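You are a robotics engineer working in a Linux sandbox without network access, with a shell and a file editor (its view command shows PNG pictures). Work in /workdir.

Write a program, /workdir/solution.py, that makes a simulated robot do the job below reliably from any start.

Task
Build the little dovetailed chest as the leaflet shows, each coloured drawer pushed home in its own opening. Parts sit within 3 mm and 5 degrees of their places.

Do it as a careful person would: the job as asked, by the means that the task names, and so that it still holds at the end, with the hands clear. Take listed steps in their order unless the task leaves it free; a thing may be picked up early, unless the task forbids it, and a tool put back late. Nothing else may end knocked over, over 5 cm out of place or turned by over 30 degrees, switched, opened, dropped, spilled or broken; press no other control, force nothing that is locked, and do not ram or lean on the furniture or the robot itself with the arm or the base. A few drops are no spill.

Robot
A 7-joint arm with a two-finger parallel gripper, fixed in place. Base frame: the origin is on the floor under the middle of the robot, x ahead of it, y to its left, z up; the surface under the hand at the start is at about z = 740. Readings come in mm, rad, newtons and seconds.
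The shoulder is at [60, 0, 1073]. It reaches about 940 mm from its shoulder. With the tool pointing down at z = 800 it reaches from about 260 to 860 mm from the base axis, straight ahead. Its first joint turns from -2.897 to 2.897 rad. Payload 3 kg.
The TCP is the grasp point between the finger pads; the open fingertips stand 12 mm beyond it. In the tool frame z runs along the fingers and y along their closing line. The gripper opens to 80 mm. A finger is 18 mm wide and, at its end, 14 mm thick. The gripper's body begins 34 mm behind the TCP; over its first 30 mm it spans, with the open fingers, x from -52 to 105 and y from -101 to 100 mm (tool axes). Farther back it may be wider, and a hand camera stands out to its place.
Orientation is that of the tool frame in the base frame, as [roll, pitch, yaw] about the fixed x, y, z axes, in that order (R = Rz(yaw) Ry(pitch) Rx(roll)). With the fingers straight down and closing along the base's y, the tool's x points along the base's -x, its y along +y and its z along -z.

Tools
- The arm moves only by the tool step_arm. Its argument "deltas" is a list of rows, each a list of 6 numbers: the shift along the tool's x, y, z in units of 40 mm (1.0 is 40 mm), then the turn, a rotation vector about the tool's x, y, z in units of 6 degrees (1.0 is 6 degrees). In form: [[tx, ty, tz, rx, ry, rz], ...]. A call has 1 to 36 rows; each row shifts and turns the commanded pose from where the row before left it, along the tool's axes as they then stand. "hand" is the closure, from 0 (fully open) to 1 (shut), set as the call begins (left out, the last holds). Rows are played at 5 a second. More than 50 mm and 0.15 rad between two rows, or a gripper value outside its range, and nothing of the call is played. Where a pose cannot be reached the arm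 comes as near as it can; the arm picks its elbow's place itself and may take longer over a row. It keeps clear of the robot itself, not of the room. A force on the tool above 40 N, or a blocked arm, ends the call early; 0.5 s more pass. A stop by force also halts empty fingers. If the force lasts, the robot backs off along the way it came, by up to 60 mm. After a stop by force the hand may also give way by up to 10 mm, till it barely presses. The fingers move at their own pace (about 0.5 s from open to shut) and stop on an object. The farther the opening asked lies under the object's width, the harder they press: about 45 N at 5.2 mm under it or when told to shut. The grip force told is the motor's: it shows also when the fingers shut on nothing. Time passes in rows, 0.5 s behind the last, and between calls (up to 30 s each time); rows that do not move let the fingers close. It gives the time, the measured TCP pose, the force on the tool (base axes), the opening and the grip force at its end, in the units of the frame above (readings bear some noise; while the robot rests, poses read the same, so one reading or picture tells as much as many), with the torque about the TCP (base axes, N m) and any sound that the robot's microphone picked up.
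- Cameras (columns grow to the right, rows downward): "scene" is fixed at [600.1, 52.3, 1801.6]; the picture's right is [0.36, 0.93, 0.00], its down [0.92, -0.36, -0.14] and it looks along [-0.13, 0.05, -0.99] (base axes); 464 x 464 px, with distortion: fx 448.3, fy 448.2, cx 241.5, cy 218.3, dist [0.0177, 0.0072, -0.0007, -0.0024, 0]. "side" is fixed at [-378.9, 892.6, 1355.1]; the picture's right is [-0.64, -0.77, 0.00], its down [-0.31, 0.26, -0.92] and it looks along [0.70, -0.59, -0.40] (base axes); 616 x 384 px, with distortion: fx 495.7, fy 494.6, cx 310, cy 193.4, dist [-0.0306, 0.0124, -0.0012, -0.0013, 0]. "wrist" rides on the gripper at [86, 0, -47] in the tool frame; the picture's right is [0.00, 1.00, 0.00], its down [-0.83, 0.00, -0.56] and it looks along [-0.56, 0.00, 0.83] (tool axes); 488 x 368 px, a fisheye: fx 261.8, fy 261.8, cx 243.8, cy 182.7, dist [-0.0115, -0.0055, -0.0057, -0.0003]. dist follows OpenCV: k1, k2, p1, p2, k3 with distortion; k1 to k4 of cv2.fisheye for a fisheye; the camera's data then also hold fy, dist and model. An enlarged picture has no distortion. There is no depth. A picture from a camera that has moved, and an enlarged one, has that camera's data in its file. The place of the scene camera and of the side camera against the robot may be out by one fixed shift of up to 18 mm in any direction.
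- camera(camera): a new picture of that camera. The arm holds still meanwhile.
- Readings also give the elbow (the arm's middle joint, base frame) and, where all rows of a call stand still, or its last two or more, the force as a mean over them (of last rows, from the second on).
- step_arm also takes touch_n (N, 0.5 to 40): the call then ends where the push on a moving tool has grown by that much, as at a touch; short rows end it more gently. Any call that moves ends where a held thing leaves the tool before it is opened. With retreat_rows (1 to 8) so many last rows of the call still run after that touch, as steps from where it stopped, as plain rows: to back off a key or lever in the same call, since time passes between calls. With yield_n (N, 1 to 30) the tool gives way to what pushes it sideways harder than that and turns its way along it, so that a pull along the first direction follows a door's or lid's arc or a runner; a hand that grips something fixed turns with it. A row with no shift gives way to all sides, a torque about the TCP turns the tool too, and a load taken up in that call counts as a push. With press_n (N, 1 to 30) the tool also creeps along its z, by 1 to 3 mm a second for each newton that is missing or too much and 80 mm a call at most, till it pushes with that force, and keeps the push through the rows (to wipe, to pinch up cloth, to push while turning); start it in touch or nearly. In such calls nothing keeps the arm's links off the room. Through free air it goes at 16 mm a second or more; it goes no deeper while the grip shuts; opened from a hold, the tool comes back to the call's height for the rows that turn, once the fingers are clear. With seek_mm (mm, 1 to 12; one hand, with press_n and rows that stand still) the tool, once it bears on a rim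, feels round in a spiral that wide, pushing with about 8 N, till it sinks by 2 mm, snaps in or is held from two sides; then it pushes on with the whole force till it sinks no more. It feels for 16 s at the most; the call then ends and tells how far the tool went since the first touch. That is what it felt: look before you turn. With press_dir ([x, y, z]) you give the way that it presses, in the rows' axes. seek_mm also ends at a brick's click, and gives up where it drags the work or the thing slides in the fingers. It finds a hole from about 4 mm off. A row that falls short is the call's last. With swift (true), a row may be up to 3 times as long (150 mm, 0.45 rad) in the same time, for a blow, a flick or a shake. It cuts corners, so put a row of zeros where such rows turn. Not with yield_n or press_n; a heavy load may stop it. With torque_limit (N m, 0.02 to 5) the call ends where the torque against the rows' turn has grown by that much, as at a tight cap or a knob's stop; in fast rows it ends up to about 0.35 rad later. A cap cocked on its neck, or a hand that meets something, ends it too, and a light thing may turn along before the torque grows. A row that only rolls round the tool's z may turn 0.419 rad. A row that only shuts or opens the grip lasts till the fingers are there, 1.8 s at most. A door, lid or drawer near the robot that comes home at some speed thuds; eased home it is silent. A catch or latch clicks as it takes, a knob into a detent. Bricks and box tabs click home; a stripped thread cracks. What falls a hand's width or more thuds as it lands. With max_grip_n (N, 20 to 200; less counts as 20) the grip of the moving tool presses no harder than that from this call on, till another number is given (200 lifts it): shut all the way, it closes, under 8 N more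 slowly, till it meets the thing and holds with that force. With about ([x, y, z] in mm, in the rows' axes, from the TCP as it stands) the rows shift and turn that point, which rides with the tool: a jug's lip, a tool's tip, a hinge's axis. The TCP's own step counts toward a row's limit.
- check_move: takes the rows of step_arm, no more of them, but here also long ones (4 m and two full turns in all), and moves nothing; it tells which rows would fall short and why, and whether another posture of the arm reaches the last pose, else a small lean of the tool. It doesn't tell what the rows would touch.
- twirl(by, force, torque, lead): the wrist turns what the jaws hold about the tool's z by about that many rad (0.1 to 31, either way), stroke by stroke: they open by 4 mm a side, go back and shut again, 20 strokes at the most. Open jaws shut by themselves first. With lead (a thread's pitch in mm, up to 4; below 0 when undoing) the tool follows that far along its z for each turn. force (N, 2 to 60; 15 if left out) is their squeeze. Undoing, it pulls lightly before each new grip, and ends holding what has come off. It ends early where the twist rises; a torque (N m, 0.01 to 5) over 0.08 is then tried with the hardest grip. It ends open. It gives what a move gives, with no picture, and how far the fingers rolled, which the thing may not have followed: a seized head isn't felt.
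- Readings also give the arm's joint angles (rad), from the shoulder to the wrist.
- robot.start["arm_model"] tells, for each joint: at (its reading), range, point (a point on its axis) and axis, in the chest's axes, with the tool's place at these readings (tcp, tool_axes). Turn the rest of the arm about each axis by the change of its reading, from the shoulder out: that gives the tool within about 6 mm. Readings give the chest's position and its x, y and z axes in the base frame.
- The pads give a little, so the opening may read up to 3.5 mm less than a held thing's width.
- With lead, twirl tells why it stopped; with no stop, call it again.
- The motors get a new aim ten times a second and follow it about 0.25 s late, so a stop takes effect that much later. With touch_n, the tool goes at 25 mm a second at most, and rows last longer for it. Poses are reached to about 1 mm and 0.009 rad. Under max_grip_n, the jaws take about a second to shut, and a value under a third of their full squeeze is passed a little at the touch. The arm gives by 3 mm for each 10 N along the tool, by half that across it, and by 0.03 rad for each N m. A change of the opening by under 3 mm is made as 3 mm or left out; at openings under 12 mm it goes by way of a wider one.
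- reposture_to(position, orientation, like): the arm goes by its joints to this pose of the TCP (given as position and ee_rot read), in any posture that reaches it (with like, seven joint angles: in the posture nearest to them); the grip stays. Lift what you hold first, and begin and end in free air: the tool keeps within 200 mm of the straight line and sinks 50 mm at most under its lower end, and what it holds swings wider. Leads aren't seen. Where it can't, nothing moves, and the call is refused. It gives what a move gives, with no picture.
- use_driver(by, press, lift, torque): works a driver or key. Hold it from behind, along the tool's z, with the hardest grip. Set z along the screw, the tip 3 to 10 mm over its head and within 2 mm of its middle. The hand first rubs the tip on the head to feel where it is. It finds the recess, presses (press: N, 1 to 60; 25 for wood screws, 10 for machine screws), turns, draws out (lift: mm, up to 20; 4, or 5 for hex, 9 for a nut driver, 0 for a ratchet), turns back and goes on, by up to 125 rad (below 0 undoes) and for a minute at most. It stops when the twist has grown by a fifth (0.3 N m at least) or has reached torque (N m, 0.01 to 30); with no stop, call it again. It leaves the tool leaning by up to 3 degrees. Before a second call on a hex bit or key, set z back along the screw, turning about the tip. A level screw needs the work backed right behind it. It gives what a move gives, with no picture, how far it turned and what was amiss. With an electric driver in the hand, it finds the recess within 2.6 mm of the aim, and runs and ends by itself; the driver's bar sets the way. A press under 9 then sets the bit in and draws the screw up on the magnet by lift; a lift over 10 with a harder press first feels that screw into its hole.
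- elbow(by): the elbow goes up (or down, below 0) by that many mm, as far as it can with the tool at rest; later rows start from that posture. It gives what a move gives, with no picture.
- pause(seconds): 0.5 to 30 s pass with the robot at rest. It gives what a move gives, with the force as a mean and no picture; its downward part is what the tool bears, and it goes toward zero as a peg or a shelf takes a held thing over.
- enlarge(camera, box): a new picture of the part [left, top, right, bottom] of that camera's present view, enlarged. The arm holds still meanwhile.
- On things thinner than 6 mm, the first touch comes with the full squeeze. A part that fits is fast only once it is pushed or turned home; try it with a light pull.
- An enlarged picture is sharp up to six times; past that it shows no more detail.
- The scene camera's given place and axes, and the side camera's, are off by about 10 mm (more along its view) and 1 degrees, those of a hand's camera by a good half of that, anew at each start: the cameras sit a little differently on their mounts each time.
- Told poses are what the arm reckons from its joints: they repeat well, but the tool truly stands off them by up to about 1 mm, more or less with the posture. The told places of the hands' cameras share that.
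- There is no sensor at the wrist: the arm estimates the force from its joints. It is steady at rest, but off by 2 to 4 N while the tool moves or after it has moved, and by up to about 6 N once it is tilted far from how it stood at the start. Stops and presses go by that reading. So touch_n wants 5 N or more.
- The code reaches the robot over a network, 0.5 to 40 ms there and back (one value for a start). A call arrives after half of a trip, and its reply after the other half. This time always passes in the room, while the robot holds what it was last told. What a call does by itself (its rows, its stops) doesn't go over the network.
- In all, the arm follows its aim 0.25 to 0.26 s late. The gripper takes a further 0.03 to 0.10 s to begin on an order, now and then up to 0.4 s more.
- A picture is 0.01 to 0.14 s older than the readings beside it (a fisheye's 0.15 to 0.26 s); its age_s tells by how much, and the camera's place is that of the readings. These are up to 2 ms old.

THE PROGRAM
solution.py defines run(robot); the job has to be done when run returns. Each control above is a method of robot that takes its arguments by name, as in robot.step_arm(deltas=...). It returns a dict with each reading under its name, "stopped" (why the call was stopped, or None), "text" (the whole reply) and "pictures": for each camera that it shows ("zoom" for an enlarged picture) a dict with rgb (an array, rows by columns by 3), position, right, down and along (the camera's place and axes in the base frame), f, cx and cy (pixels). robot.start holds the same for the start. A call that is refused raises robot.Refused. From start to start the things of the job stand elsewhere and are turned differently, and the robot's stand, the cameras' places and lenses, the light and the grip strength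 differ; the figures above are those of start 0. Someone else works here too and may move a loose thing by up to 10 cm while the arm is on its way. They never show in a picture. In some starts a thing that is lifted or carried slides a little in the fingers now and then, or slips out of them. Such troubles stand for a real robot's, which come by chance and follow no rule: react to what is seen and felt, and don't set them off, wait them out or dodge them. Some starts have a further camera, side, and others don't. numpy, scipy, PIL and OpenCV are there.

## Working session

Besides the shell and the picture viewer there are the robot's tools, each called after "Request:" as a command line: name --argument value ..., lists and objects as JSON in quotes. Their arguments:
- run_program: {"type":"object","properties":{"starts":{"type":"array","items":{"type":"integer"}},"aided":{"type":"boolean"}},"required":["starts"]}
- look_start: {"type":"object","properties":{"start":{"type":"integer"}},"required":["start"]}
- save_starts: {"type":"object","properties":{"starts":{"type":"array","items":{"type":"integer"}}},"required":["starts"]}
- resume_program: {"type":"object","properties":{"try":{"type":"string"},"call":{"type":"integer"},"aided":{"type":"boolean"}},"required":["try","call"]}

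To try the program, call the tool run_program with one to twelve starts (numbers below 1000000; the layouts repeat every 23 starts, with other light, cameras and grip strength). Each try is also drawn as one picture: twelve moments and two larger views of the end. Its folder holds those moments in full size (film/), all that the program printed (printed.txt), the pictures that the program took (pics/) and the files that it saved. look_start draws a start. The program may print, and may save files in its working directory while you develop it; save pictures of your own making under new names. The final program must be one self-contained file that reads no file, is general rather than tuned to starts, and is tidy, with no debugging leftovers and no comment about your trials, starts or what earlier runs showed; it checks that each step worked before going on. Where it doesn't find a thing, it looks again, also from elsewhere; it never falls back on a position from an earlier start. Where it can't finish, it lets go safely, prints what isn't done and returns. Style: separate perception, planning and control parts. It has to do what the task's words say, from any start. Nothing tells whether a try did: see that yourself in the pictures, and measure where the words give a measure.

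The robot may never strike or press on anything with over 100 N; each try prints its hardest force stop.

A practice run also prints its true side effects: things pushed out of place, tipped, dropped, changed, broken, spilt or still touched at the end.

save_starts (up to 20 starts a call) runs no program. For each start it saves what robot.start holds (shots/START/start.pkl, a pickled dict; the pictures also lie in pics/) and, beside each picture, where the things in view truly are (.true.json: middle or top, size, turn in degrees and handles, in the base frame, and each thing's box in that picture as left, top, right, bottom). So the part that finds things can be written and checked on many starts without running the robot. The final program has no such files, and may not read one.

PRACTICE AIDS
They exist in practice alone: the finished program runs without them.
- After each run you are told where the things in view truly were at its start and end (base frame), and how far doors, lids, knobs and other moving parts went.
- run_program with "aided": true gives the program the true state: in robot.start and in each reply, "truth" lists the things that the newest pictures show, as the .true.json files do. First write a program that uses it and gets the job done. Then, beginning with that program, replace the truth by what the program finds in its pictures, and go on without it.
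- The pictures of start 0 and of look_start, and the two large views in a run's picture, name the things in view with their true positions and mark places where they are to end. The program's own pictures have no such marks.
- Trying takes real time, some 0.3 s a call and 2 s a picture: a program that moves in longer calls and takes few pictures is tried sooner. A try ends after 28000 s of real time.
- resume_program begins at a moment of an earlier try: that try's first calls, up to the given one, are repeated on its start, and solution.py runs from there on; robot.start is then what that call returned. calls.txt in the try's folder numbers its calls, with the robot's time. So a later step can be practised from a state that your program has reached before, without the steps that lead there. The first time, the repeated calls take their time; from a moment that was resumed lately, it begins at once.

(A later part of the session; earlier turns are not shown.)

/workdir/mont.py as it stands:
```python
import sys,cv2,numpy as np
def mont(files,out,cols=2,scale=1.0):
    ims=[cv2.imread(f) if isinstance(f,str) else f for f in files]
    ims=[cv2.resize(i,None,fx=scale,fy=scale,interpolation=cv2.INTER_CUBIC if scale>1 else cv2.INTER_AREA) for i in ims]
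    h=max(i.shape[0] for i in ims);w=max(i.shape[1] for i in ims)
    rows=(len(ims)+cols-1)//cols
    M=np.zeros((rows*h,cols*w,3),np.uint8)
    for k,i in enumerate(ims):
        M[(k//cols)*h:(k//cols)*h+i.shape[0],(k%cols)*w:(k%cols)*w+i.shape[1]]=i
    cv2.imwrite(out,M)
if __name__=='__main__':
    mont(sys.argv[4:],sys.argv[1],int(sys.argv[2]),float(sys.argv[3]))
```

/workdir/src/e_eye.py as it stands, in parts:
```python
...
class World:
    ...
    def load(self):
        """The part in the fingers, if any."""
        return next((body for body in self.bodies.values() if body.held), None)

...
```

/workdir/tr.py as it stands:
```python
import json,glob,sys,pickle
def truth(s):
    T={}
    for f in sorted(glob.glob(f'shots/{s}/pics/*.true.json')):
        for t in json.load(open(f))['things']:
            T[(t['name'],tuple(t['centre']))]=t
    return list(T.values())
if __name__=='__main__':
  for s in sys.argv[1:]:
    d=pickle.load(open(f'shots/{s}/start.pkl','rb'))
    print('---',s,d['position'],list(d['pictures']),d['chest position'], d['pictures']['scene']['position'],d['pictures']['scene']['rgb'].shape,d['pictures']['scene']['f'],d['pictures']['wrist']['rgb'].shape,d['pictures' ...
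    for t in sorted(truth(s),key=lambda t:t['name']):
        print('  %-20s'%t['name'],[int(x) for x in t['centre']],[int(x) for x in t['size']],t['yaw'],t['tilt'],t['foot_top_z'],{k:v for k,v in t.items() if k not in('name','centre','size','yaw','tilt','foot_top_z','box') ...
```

```bash
cd /workdir && python3 - <<'E'
exec(open('/workdir/dev/lib.py').read())
O=pickle.load(open('runs/018_start0/fine.pkl','rb'));g=O[1]
print(O[0][1][:3,3],Rotation.from_matrix(O[0][1][:3,:3]).as_euler('xyz',True), Rotation.from_matrix(g[0][:3,:3]).as_euler('xyz',True))
for c,m,q in O[1:92]:
    r=lambda P:np.degrees(Rotation.from_matrix(P[:3,:3]@g[0][:3,:3].T).as_rotvec())
    print('%s | %s | %s'%(' '.join('%.1f'%x for x in np.r_[c[:3,3]-g[0][:3,3],r(c)] if abs(x)>.01),' '.join('%5.2f'%x for x in np.r_[m[:3,3]-g[0][:3,3],r(m)]),' '.join('%d'%round(x) for x in np.degrees(q-g[2])*10)))
E
```

```text
[418.5  80.1 995.1] [179.98   0.11 179.91] [-180.   18. -110.]
 | -0.10  0.30 -0.60 -0.08 -0.18  0.04 | 0 0 0 0 0 0 0
0.2 | -0.10  0.20 -0.60 -0.08 -0.18 -0.07 | -1 0 0 1 0 0 1
0.4 | -0.10  0.20 -0.60 -0.08 -0.18 -0.07 | -1 0 0 0 0 0 1
0.6 | -0.10  0.20 -0.60 -0.08 -0.18 -0.07 | -1 0 0 0 0 0 1
0.8 | -0.10  0.20 -0.60 -0.08 -0.18 -0.07 | -1 0 0 0 0 0 1
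1.0 |  1.10 -0.20 -0.80 -0.08 -0.18 -0.07 | 0 1 -1 -1 1 0 0
1.2 |  1.10 -0.20 -0.80 -0.08 -0.18 -0.07 | 0 1 -1 -1 1 0 0
1.4 |  1.20  0.40 -0.10 -0.08 -0.18 -0.07 | 0 1 0 -2 0 1 0
1.6 |  1.20  0.30 -0.20 -0.08 -0.18 -0.07 | 0 1 0 -2 0 1 0
1.8 |  1.20  0.30 -0.20 -0.08 -0.18 -0.07 | 0 1 0 -2 0 1 0
2.0 |  2.10 -0.20 -0.20 -0.08 -0.18 -0.07 | 0 3 -1 -4 1 1 -1
2.2 |  2.00 -0.20 -0.20 -0.08 -0.18 -0.07 | 0 3 -1 -4 1 1 -1
2.4 |  2.50  0.90  0.10 -0.08 -0.18 -0.07 | 0 4 0 -4 2 1 0
2.6 |  2.50  0.80  0.10 -0.08 -0.18 -0.07 | 0 4 0 -4 2 1 0
2.8 |  2.50  0.80  0.10 -0.08 -0.18 -0.07 | 0 4 0 -4 2 1 0
 |  0.10  0.80 -0.20 -0.08 -0.18 -0.07 | -1 -1 1 0 0 0 2
0.2 |  0.30  0.80 -0.20 -0.08 -0.18 -0.07 | -1 0 1 0 0 1 2
0.4 |  0.20  0.80 -0.20 -0.08 -0.18 -0.07 | -1 0 1 0 0 1 2
0.6 |  0.20  0.80 -0.20 -0.08 -0.18 -0.07 | -1 0 1 0 0 1 2
0.8 |  0.60  1.60  0.00 -0.08 -0.18 -0.07 | 0 1 1 -1 0 0 2
1.0 |  0.60  1.60  0.00 -0.08 -0.18 -0.07 | 0 1 1 -1 0 0 2
1.2 |  0.10  1.70 -0.20 -0.08 -0.18 -0.07 | 0 0 2 0 0 0 3
1.4 |  0.10  1.70 -0.20 -0.08 -0.18 -0.07 | 0 0 2 0 0 0 3
1.6 |  0.10  1.70 -0.20 -0.08 -0.18 -0.07 | 0 0 2 0 0 0 3
1.8 |  0.40  2.70 -0.30 -0.08 -0.18 -0.07 | 1 1 2 -1 1 0 4
2.0 |  0.40  2.70 -0.30 -0.08 -0.18 -0.07 | 1 1 2 -1 1 -1 4
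2.2 |  0.40  2.70 -0.30 -0.08 -0.18 -0.07 | 1 1 2 -1 1 0 4
2.4 |  0.40  2.70 -0.30 -0.08 -0.18 -0.07 | 1 1 2 -1 1 0 4
2.6 |  0.00  3.60 -0.20 -0.08 -0.18 -0.07 | 1 1 3 0 1 -1 4
2.8 |  0.00  3.60 -0.30 -0.08 -0.18 -0.07 | 1 1 3 0 1 -1 4
 |  0.30  1.20 -0.50 -0.08 -0.18 -0.07 | -1 0 1 0 0 0 2
0.2 |  0.30  1.30 -0.60 -0.08 -0.18 -0.07 | -1 0 1 0 0 0 2
0.4 |  0.30  1.30 -0.50 -0.08 -0.18 -0.07 | -1 0 1 0 0 0 2
0.6 |  0.30  1.30 -0.50 -0.08 -0.18 -0.07 | -1 0 1 0 0 0 2
0.8 |  0.30  1.10  0.60 -0.08 -0.18 -0.07 | -1 -1 2 -1 -1 2 3
1.0 |  0.30  1.20  0.60 -0.08 -0.18 -0.07 | -1 -1 2 -1 -1 2 3
1.2 |  0.30  1.20  0.60 -0.08 -0.18 -0.07 | -1 -1 2 -1 -1 2 3
1.4 |  0.30  1.20  0.60 -0.08 -0.18 -0.07 | -1 -1 2 -1 -1 2 3
1.6 |  0.40  1.10  1.80 -0.08 -0.18 -0.07 | -2 -2 2 -1 -2 3 4
1.8 |  0.40  1.20  1.80 -0.08 -0.18 -0.07 | -2 -2 2 -1 -2 3 4
2.0 |  0.40  1.20  1.80 -0.08 -0.18 -0.07 | -2 -2 2 -1 -2 3 4
2.2 |  0.40  1.20  1.80 -0.08 -0.18 -0.07 | -2 -2 2 -1 -2 3 4
2.4 |  0.40  1.20  1.80 -0.08 -0.18 -0.07 | -2 -2 2 -1 -2 3 4
2.6 |  0.50  1.10  2.80 -0.08 -0.18 -0.07 | -2 -3 3 -2 -3 5 5
2.8 |  0.50  1.20  2.80 -0.08 -0.18 -0.07 | -2 -3 3 -2 -3 5 5
 |  0.30  1.20 -0.30 -0.08 -0.18  0.04 | -1 0 2 0 0 0 2
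0.1 |  0.30  1.20 -0.20 -0.08 -0.18 -0.07 | -1 0 2 0 0 0 2
0.2 |  0.30  1.20 -0.20 -0.08 -0.18 -0.07 | -1 0 2 0 0 0 2
0.3 |  0.30  1.20 -0.20 -0.08 -0.18 -0.07 | -1 0 2 0 0 0 2
0.4 |  0.30  1.20 -0.20 -0.08 -0.18 -0.07 | -1 0 2 0 0 0 2
0.5 |  0.20  1.30 -0.20  0.38  0.07  0.06 | 1 1 -1 -1 6 2 -3
0.6 |  0.20  1.20 -0.10  0.38  0.07  0.06 | 1 0 -1 -1 6 2 -3
0.7 |  0.20  1.20 -0.20  0.38  0.07  0.06 | 1 0 -1 -1 6 2 -3
0.8 |  0.20  1.20 -0.20  0.81 -0.09 -0.06 | 3 -1 -4 0 13 0 -9
0.9 |  0.20  1.20 -0.20  0.77 -0.19  0.02 | 3 -1 -4 0 13 0 -9
1.0 |  0.20  1.20 -0.20  0.77 -0.19  0.02 | 3 -1 -4 0 13 0 -9
1.1 |  0.20  1.20 -0.20  0.77 -0.19  0.02 | 3 -1 -4 0 13 0 -9
1.2 |  0.20  1.20 -0.20  0.77 -0.19  0.02 | 3 -1 -4 0 13 0 -9
1.3 |  0.20  1.20 -0.20  0.77 -0.19  0.02 | 3 -1 -4 0 13 0 -9
1.4 |  0.10  1.10 -0.20  1.28  0.03  0.09 | 4 0 -7 -1 19 2 -15
 |  0.00  1.30  0.10 -0.16  0.09  0.00 | -2 0 3 -1 -1 3 4
0.1 |  0.00  1.40  0.10 -0.05  0.05  0.00 | -2 0 3 -1 -1 3 4
0.2 |  0.00  1.40  0.10 -0.05  0.05  0.00 | -2 0 3 -1 -1 3 4
0.3 |  0.00  1.40  0.10 -0.05  0.05  0.00 | -2 0 3 -1 -1 3 4
0.4 |  0.10  1.40  0.10 -0.06  0.52  0.03 | -1 2 1 -5 2 9 2
0.5 |  0.10  1.40  0.10  0.10  0.46 -0.03 | -1 2 1 -4 2 9 2
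0.6 |  0.10  1.40  0.10  0.10  0.46 -0.03 | -1 2 1 -4 2 9 2
0.7 |  0.10  1.40  0.10  0.10  0.46 -0.03 | -1 2 1 -4 2 9 2
0.8 |  0.10  1.40  0.10  0.10  0.46 -0.03 | -1 2 1 -4 2 9 2
0.9 |  0.10  1.40  0.10  0.10  0.46 -0.03 | -1 2 1 -4 2 9 2
1.0 |  0.20  1.40  0.30 -0.13  0.84 -0.06 | -2 4 2 -7 -1 14 6
1.1 |  0.10  1.40  0.30 -0.13  0.84 -0.06 | -2 4 2 -7 -1 14 6
1.2 |  0.10  1.40  0.30 -0.13  0.84 -0.06 | -2 4 2 -7 -1 14 6
1.3 |  0.20  1.40  0.20  0.08  1.40  0.02 | -1 6 0 -11 2 21 4
1.4 |  0.20  1.40  0.30  0.08  1.40 -0.04 | -1 5 0 -11 2 21 4
 |  0.00  1.40  0.20  0.07 -0.12 -0.04 | -1 0 2 0 1 1 1
0.1 |  0.10  1.40  0.30  0.09 -0.06 -0.02 | -1 0 2 -1 1 2 2
0.2 |  0.10  1.40  0.20  0.09 -0.06 -0.02 | -1 0 2 -1 1 2 2
0.3 |  0.10  1.40  0.30  0.09 -0.06 -0.02 | -1 0 2 -1 1 2 2
0.4 |  0.10  1.50  0.30  0.11 -0.01  0.51 | 0 0 1 -2 2 4 -4
0.5 |  0.10  1.40  0.20  0.11 -0.01  0.51 | 0 0 1 -2 2 4 -4
0.6 |  0.10  1.40  0.30  0.11 -0.01  0.51 | 0 0 1 -2 2 4 -4
0.7 |  0.10  1.40  0.30  0.11 -0.01  0.51 | 0 0 1 -2 2 4 -4
0.8 |  0.10  1.40  0.30  0.11 -0.00  1.03 | 1 1 0 -3 2 6 -9
0.9 |  0.10  1.40  0.20  0.11 -0.00  1.03 | 1 1 0 -3 2 6 -9
1.0 |  0.10  1.40  0.30  0.11 -0.00  1.03 | 1 1 0 -3 2 6 -9
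1.1 |  0.10  1.40  0.30  0.11 -0.00  1.03 | 1 1 0 -3 2 6 -9
1.2 |  0.10  1.40  0.30  0.11 -0.00  1.03 | 1 1 0 -3 2 6 -9
1.3 |  0.20  1.40  0.30  0.11 -0.00  1.49 | 2 1 -2 -4 3 8 -15
1.4 |  0.10  1.40  0.30  0.11 -0.00  1.49 | 1 1 -2 -4 3 8 -15
 |  0.20  1.40  0.20  0.11 -0.02  0.11 | -1 0 2 -1 2 2 0
```

```bash
cd /workdir && ls -la . src dev && wc -l src/* && cat build.sh resume.sh
```

```text
.:
total 156
drwxr-xr-x 10 agent agent  4096 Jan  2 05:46 .
drwxr-xr-x 22 root  root   4096 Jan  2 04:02 ..
drwxr-xr-x  2 agent agent  4096 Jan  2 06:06 __pycache__
-rwxr-xr-x  1 agent agent   140 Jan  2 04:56 build.sh
drwxr-xr-x  2 agent agent  4096 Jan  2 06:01 dev
-rw-r--r--  1 agent agent   626 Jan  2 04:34 mont.py
drwxr-xr-x  2 agent agent  4096 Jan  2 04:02 pics
-rwxr-xr-x  1 agent agent   357 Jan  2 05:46 resume.sh
drwxr-xr-x 36 agent agent  4096 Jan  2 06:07 runs
drwxr-xr-x 25 agent agent  4096 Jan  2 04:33 shots
-rw-r--r--  1 agent agent 93362 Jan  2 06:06 solution.py
drwxr-xr-x  2 agent agent  4096 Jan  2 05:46 src
drwxr-xr-x  3 agent agent  4096 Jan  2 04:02 start0
-rw-r--r--  1 agent agent   860 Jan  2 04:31 tr.py
drwxr-xr-x  2 agent agent  4096 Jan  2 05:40 v
-rw-r--r--  1 agent agent  1761 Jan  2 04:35 xlib.py

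dev:
total 170640
drwxr-xr-x  2 agent agent      4096 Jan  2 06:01 .
drwxr-xr-x 10 agent agent      4096 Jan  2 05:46 ..
-rw-r--r--  1 agent agent       256 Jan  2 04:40 X0.npy
-rw-r--r--  1 agent agent      8456 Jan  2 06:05 _resume.py
-rw-r--r--  1 agent agent      5161 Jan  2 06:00 debug.py
-rw-r--r--  1 agent agent 174578042 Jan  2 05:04 fitted.pkl
-rw-r--r--  1 agent agent      3436 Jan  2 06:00 lib.py
-rw-r--r--  1 agent agent      1424 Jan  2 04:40 m2.py
-rw-r--r--  1 agent agent      8849 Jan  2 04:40 meas.py
-rw-r--r--  1 agent agent       922 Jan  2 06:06 s_fine.py
-rw-r--r--  1 agent agent      1043 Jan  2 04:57 t1.py
-rw-r--r--  1 agent agent       521 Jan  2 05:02 t2.py
-rw-r--r--  1 agent agent      1909 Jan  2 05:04 t3.py
-rw-r--r--  1 agent agent      1281 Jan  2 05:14 t4.py
-rw-r--r--  1 agent agent       821 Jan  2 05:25 t5.py
-rw-r--r--  1 agent agent      1371 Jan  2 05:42 t6.py
-rw-r--r--  1 agent agent       630 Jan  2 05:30 t7.py
-rw-r--r--  1 agent agent      1210 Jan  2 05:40 t8.py
-rw-r--r--  1 agent agent      1157 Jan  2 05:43 t9.py
-rw-r--r--  1 agent agent       893 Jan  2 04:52 t_kin.py
-rw-r--r--  1 agent agent     46081 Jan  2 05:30 worlds.pkl
-rw-r--r--  1 agent agent      1918 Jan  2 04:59 x_collect.py
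-rw-r--r--  1 agent agent      1365 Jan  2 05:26 x_survey.py

src:
total 112
drwxr-xr-x  2 agent agent  4096 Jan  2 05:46 .
drwxr-xr-x 10 agent agent  4096 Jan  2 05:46 ..
-rw-r--r--  1 agent agent  2896 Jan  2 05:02 a_geometry.py
-rw-r--r--  1 agent agent 10948 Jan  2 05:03 b_models.py
-rw-r--r--  1 agent agent  7645 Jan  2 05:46 c_views.py
-rw-r--r--  1 agent agent 12404 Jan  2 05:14 d_search.py
-rw-r--r--  1 agent agent  8515 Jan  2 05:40 e_eye.py
-rw-r--r--  1 agent agent  3291 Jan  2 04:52 g_kinematics.py
-rw-r--r--  1 agent agent 19368 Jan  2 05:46 h_planning.py
-rw-r--r--  1 agent agent  3233 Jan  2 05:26 k_control.py
-rw-r--r--  1 agent agent  6482 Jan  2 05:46 m_scout.py
-rw-r--r--  1 agent agent 12497 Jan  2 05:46 p_job.py
  109 src/a_geometry.py
  247 src/b_models.py
  151 src/c_views.py
  236 src/d_search.py
  192 src/e_eye.py
   69 src/g_kinematics.py
  403 src/h_planning.py
   77 src/k_control.py
  134 src/m_scout.py
  259 src/p_job.py
 1877 total
#!/bin/bash
# build.sh [dev files...]  -> solution.py
cd /workdir; cat src/[a-s]_*.py "$@" > solution.py; python3 -m py_compile solution.py
#!/bin/bash
# resume.sh runs/NNN_startS CALL [script.py] -> solution.py that resumes from that checkpoint
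cd /workdir; python3 - "$1" "$2" > dev/_resume.py <<'P'
import sys,zlib,base64
print("RESUME = %r"%base64.b64encode(zlib.compress(open("%s/ck%03d.pkl"%(sys.argv[1],int(sys.argv[2])),"rb").read())).decode())
P
./build.sh dev/debug.py dev/_resume.py $3
```

```bash
cd /workdir && cat src/a_geometry.py src/b_models.py
```

```text
"""Build the dovetailed chest and push its four drawers home.

The file runs from the bottom up: geometry and part models, perception, planning, control,
and last the job itself. Lengths are in mm; poses are 4 x 4 matrices.
"""
import itertools
from dataclasses import dataclass
from functools import lru_cache

import cv2
import numpy as np
from scipy.spatial import ConvexHull
from scipy.spatial.transform import Rotation


# ======================================================================================
# Geometry
# ======================================================================================

UP = np.array([0.0, 0.0, 1.0])


def frame(position=(0, 0, 0), rotvec=(0, 0, 0)):
    pose = np.eye(4)
    pose[:3, :3] = cv2.Rodrigues(np.array(rotvec, float))[0]
    pose[:3, 3] = position
    return pose


def shift(x=0.0, y=0.0, z=0.0):
    pose = np.eye(4)
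    pose[:3, 3] = x, y, z
    return pose


def rx(degrees):
    return frame(rotvec=(np.radians(degrees), 0, 0))


def ry(degrees):
    return frame(rotvec=(0, np.radians(degrees), 0))


def rz(degrees):
    return frame(rotvec=(0, 0, np.radians(degrees)))


def inv(pose):
    result = np.eye(4)
    result[:3, :3] = pose[:3, :3].T
    result[:3, 3] = -pose[:3, :3].T @ pose[:3, 3]
    return result


def moved(pose, points):
    return np.asarray(points, float) @ pose[:3, :3].T + pose[:3, 3]


def about(point, motion):
    """The same motion, turning about `point` in place of the origin."""
    return frame(point) @ motion @ frame(-np.asarray(point, float))


def twist(pose):
    """Shift and rotation vector of a pose as six numbers."""
    return np.r_[pose[:3, 3], Rotation.from_matrix(pose[:3, :3]).as_rotvec()]


def untwist(six):
    return frame(six[:3], six[3:])


def blend(first, second, part):
    return first @ untwist(part * twist(inv(first) @ second))


def gap_between(first, second):
    """Distance (mm) and angle (degrees) between two poses."""
    six = twist(inv(first) @ second)
    return np.linalg.norm(six[:3]), np.degrees(np.linalg.norm(six[3:]))


def unit(vectors):
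    return vectors / np.maximum(np.linalg.norm(vectors, axis=-1, keepdims=True), 1e-9)


def heading(vector):
    return np.degrees(np.arctan2(vector[1], vector[0]))


def wrapped(degrees):
    return (degrees + 180.0) % 360.0 - 180.0


def tilt_of(pose):
    return np.degrees(np.arccos(np.clip(abs(pose[2, 2]), 0, 1)))


def levelled(pose):
    """The pose turned, about its origin, till its most upright axis stands plumb."""
    axis = pose[:3, np.argmax(abs(pose[2, :3]))]
    axis = axis * np.sign(axis[2])
    turn = np.cross(axis, UP)
    return about(pose[:3, 3], frame(rotvec=unit(turn) * np.arcsin(np.linalg.norm(turn)))) @ pose


def spaced(indices, most):
    """At most `most` of the indices, evenly spread."""
    return indices[np.linspace(0, len(indices) - 1, min(most, len(indices))).astype(int)]


# ======================================================================================
# Models of the parts and of the hand
# ======================================================================================

AIR, LIGHT, DARK, PAINT, ROUND, GREY, PAPER = range(7)


class Solid:
    """A convex prism: an outline in x, y between two heights."""

    def __init__(self, outline, low, high, material=LIGHT, pose=np.eye(4)):
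        n = len(outline)
        self.corners = moved(pose, [(x, y, z) for z in (low, high) for x, y in outline])
        ring = [(i, (i + 1) % n) for i in range(n)]
        self.edges = ring + [(i + n, j + n) for i, j in ring] + [(i, i + n) for i in range(n)]
        self.planes = np.unique(ConvexHull(self.corners).equations.round(5) + 0.0, axis=0)
        self.material = material

    def wire(self, step=3.0):
        """Points along all its edges."""
        ends = [(self.corners[i], self.corners[j]) for i, j in self.edges]
        return np.vstack([np.linspace(a, b, 2 + int(np.linalg.norm(b - a) / step)) for a, b in ends])


def block(x0, x1, y0, y1, z0, z1, material=LIGHT):
    return Solid([(x0, y0), (x1, y0), (x1, y1), (x0, y1)], z0, z1, material)


def disc(radius, corners=8):
    angles = (np.arange(corners) + 0.5) * 2 * np.pi / corners
    return radius * np.c_[np.cos(angles), np.sin(angles)]


class Volume:
    """A union of convex solids."""

    def __init__(self, solids):
        self.solids = solids
        most = max(len(s.planes) for s in solids)
        self.planes = np.array([np.resize(s.planes, (most, 4)) for s in solids], np.float32)
        self.corners = np.vstack([s.corners for s in solids])
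        self.low, self.high = self.corners.min(0), self.corners.max(0)
        self.radius = np.linalg.norm(self.corners, axis=1).max()
        self.wire = np.unique(np.vstack([s.wire() for s in solids]).round(2), axis=0)

    def _heights(self, points):
        flat = self.planes.reshape(-1, 4)
        heights = flat[:, :3] @ np.asarray(points, np.float32).T + flat[:, 3:]
        return heights.reshape(*self.planes.shape[:2], -1)

    def distance(self, points):
        """Distance of points from the volume: never too large, and below 0 inside it."""
        return self._heights(points).max(1).min(0)

    def material_at(self, points):
        inside = self._heights(points).max(1) <= 0
        return (inside * np.array([s.material for s in self.solids])[:, None]).max(0)

    def hides(self, points, eye, shrink=0.2):
        """Which points lie behind the volume, seen from `eye`."""
        start = self._heights(points) + shrink
        slope = self._heights([eye]) + shrink - start
        crossing = -start / np.where(abs(slope) < 1e-6, 1e-6, slope)
        entering = slope <= -1e-6
        enter = np.where(entering, crossing, 0).max(1)
        leave = np.where(entering, 1, crossing).min(1)
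        return (np.maximum(enter, 0) < np.minimum(leave, 1)).any(0)


class Shape(Volume):
    """A thing's volume, with points along its edges and over its faces.

    `symmetries` are turns that leave it the same, `lookalikes` turns that nearly do.
    """

    def __init__(self, solids, bevels, symmetries=(), lookalikes=(), step=1.5):
        super().__init__(solids)
        self.symmetries = [np.eye(4), *symmetries]
        self.lookalikes = [np.eye(4), *lookalikes]
        self._sample_edges(step, bevels)
        self._sample_faces(3 * step)

    def _sample_edges(self, step, bevels):
        points, directions = [], []
        for solid in self.solids:
            for i, j in solid.edges if solid.material != ROUND else ():
                start, span = solid.corners[i], solid.corners[j] - solid.corners[i]
                length = np.linalg.norm(span)
                count = int((length - 1.0) / step)
                for k in range(count):
                    along = length / 2 + (k - (count - 1) / 2) * step
                    points.append(start + span * along / length)
                    directions.append(span / length)
        points, directions = np.array(points), np.array(directions)
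        # A ring round each point tells a true edge from a seam between two solids.
        across = unit(np.cross(directions, [0.31, 0.53, 0.79]))
        angles = np.arange(72)[:, None] * np.pi / 36 + 0.013
        ring = (across[:, None] * np.cos(angles)
                + np.cross(directions, across)[:, None] * np.sin(angles))
        stuff = self.material_at((points[:, None] + 0.15 * ring).reshape(-1, 3)).reshape(-1, 72)
        air = (stuff == AIR).sum(1)
        mixed = sum((stuff == m).any(1).astype(int) for m in (LIGHT, DARK, PAINT)) > 1
        keep = (air > 3) & ((abs(air - 36) > 5) | mixed)
        kept = np.flatnonzero(keep)
        kept = kept[np.sort(np.unique(points[kept].round(1), axis=0, return_index=True)[1])]
        convex = air[kept] > 41
        outward = unit((ring * (stuff == AIR)[..., None]).sum(1))[kept]
        bevel = np.array([bevels.get(m, 0.0) for m in stuff[kept].max(1)]) * convex
        self.edge_points, self.edge_directions = points[kept], directions[kept]
        self.edge_marks = points[kept] - 0.3 * bevel[:, None] * outward
        self.edge_weight = np.where(convex, 1.0, np.where(mixed[kept], 0.6, 0.25)) / (1 + bevel ** 2 / 2)

    def _sample_faces(self, step):
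        axes = [np.arange(-int(h / step), int(h / step) + 1) * step + c
                for c, h in zip((self.low + self.high) / 2, (self.high - self.low) / 2)]
        grid = np.stack(np.meshgrid(*axes), -1).reshape(-1, 3)
        found = []
        for solid in self.solids:
            for plane in solid.planes:
                height = grid @ plane[:3] + plane[3]
                points = (grid - np.outer(height, plane[:3]))[(height >= -step) & (height < 0)]
                margins = np.sort(points @ solid.planes[:, :3].T + solid.planes[:, 3], axis=1)
                points = points[margins[:, -2] < -0.9]
                if len(points):
                    points = points[self.distance(points + 0.3 * plane[:3]) > 0.1]
                    found += [(*p, *plane[:3], solid.material) for p in points]
        found = np.array(found)
        self.face_points, self.face_normals = found[:, :3], found[:, 3:6]
        self.face_material = found[:, 6].astype(int)


def _tails(low, high):
    """The dovetails at both ends of the base and of the top."""
    solids = []
    for s in (-1, 1):
        root, end = s * 59.6, s * 72.0
        solids.append(Solid([(root, -12.6), (end, -15), (end, 15), (root, 12.6)], low, high))
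        for t in (-1, 1):
            outline = [(root, t * 31.4), (end, t * 29), (end, t * 46), (root, t * 46)]
            solids.append(Solid(outline, low, high))
    return solids


def _base():
    solids = [block(-80, 80, -54, 54, -13, 1, DARK),
              block(-59.6, -3.4, -46, 46, 1, 13), block(3.4, 59.6, -46, 46, 1, 13),
              block(-3.4, 3.4, -46, -40.5, 1, 13), block(-3.4, 3.4, 30.3, 46, 1, 13),
              block(-3.4, 3.4, -40.5, 30.3, 1, 8), *_tails(1, 13)]
    return Shape(solids, {DARK: 1.5}, lookalikes=[rz(180)])


def _side():
    """Its grooved inner face is at -x, the groove for the back panel at +y."""
    solids = [block(-6, 6, -46, 35.8, -40, -3.4, DARK), block(-6, 6, -46, 35.8, 3.4, 40, DARK),
              block(-1, 6, -46, 35.8, -3.4, 3.4, DARK), block(-1, 6, 35.8, 42.6, -40, 40, DARK),
              block(-6, 6, 42.6, 46, -40, 40, DARK)]
    for y, s in itertools.product((-22, 22), (-1, 1)):
        outline = [(-6, y - 9), (6, y - 6.6), (6, y + 6.6), (-6, y + 9)]
        solids.append(Solid(outline, s * 40, s * 51.7, DARK))
    return Shape(solids, {DARK: 0.4}, lookalikes=[rx(180), ry(180), rz(180)])


def _back():
    return Shape([block(-64.6, 64.6, -3, 3, -39.8, 39.8)], {LIGHT: 0.6},
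                 [rx(180), ry(180), rz(180)])


def _divider():
    solids = [block(-3, 3, -40.9, 40.9, -16, 20.6), block(-3, 3, -35, 35, -20.6, -16)]
    return Shape(solids, {LIGHT: 0.6}, [rz(180)], [rx(180)])


def _shelf():
    solids = [block(-64.6, 64.6, -40.9, 40.9, -21.3, -15.3), block(-3, 3, -40.9, 40.9, -15.3, 21.3)]
    return Shape(solids, {LIGHT: 0.6}, [rz(180)])


def _top():
    solids = [block(-59.6, 59.6, -46, 46, -17.5, -5.5), *_tails(-17.5, -5.5),
              block(-28, 28, -7, 7, -5.5, 17.5, DARK)]
    return Shape(solids, {DARK: 3.0}, [rz(180)])


def _drawer():
    """Its painted front and knob are at -y."""
    solids = [block(-28, 28, -34, -26, -18, 18, PAINT),
              block(-28, -24, -26, 48, -18, 18), block(24, 28, -26, 48, -18, 18),
              block(-24, 24, 44, 48, -18, 18), block(-24, 24, -26, 44, -18, -14),
              Solid(disc(4.3), 34, 41, ROUND, rx(90)), Solid(disc(8.0), 41, 48, ROUND, rx(90))]
    return Shape(solids, {LIGHT: 0.7, PAINT: 0.7})


def _board(width, depth):
    solid = block(-width / 2, width / 2, -depth / 2, depth / 2, -5.5, 5.5, GREY)
    return Shape([solid], {}, [rz(180)], step=4)


def _leaflet():
    """It stands like a tent, with its print towards -y."""
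    outline = [(-96.5, -132.5), (96.5, -132.5), (37.5, 132.5)]
    return Shape([Solid(outline, -210, 210, PAPER, rz(90) @ rx(90))], {}, step=6)


@lru_cache(maxsize=None)
def hand_volume(gap):
    """The hand in the tool frame, with its fingers `gap` apart."""
    solids = [block(-21, 21, -102, 102, -115, -34), Solid(disc(50), -230, -103),
              block(-53, -28, -16, 16, -100, -56), block(74, 111, -15, 15, -92, -52),
              block(21, 80, -7, 7, -112, -78)]
    return Volume(solids + finger_solids(gap))


def finger_solids(gap, pad=0.0):
    solids = []
    for s in (-1, 1):
        inner = gap / 2
        tip = [(12, inner - pad), (12, inner + 14), (-9, inner + 15), (-9, inner - pad)]
        shank = [(-9, inner + 6), (-9, inner + 15), (-34, inner + 27), (-34, inner + 1)]
        for outline, half in ((tip, 9.3), (shank, 10.7)):
            solids.append(Solid([(z, s * y) for z, y in outline], -half, half, LIGHT, ry(-90)))
    return solids


BASE, SIDE, BACK, DIVIDER = _base(), _side(), _back(), _divider()
SHELF, TOP, DRAWER = _shelf(), _top(), _drawer()
FIXTURES = {"leaflet": _leaflet(), "carcase board": _board(250, 300), "drawer board": _board(210, 270)}

# Each part's shape and its place in the finished chest, in the frame of the base:
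# x to the right and y to the back as seen from the front, z up.
PARTS = {
    "base": (BASE, np.eye(4)),
    "right side": (SIDE, shift(66, 0, 53)),
    "left side": (SIDE, shift(-66, 0, 53) @ ry(180)),
    "back": (BACK, shift(0, 39.2, 52.8)),
    "divider": (DIVIDER, shift(0, -5.1, 29)),
    "shelf": (SHELF, shift(0, -5.1, 71.1)),
    "top": (TOP, shift(0, 0, 110.5)),
    "red": (DRAWER, shift(-31.5, -12, 31)),
    "yellow": (DRAWER, shift(31.5, -12, 31)),
    "blue": (DRAWER, shift(-31.5, -12, 73.8)),
    "green": (DRAWER, shift(31.5, -12, 73.8)),
}
DRAWERS = ("red", "yellow", "blue", "green")
BOARD_THICKNESS = 11.0
TABLE = 740.0
```

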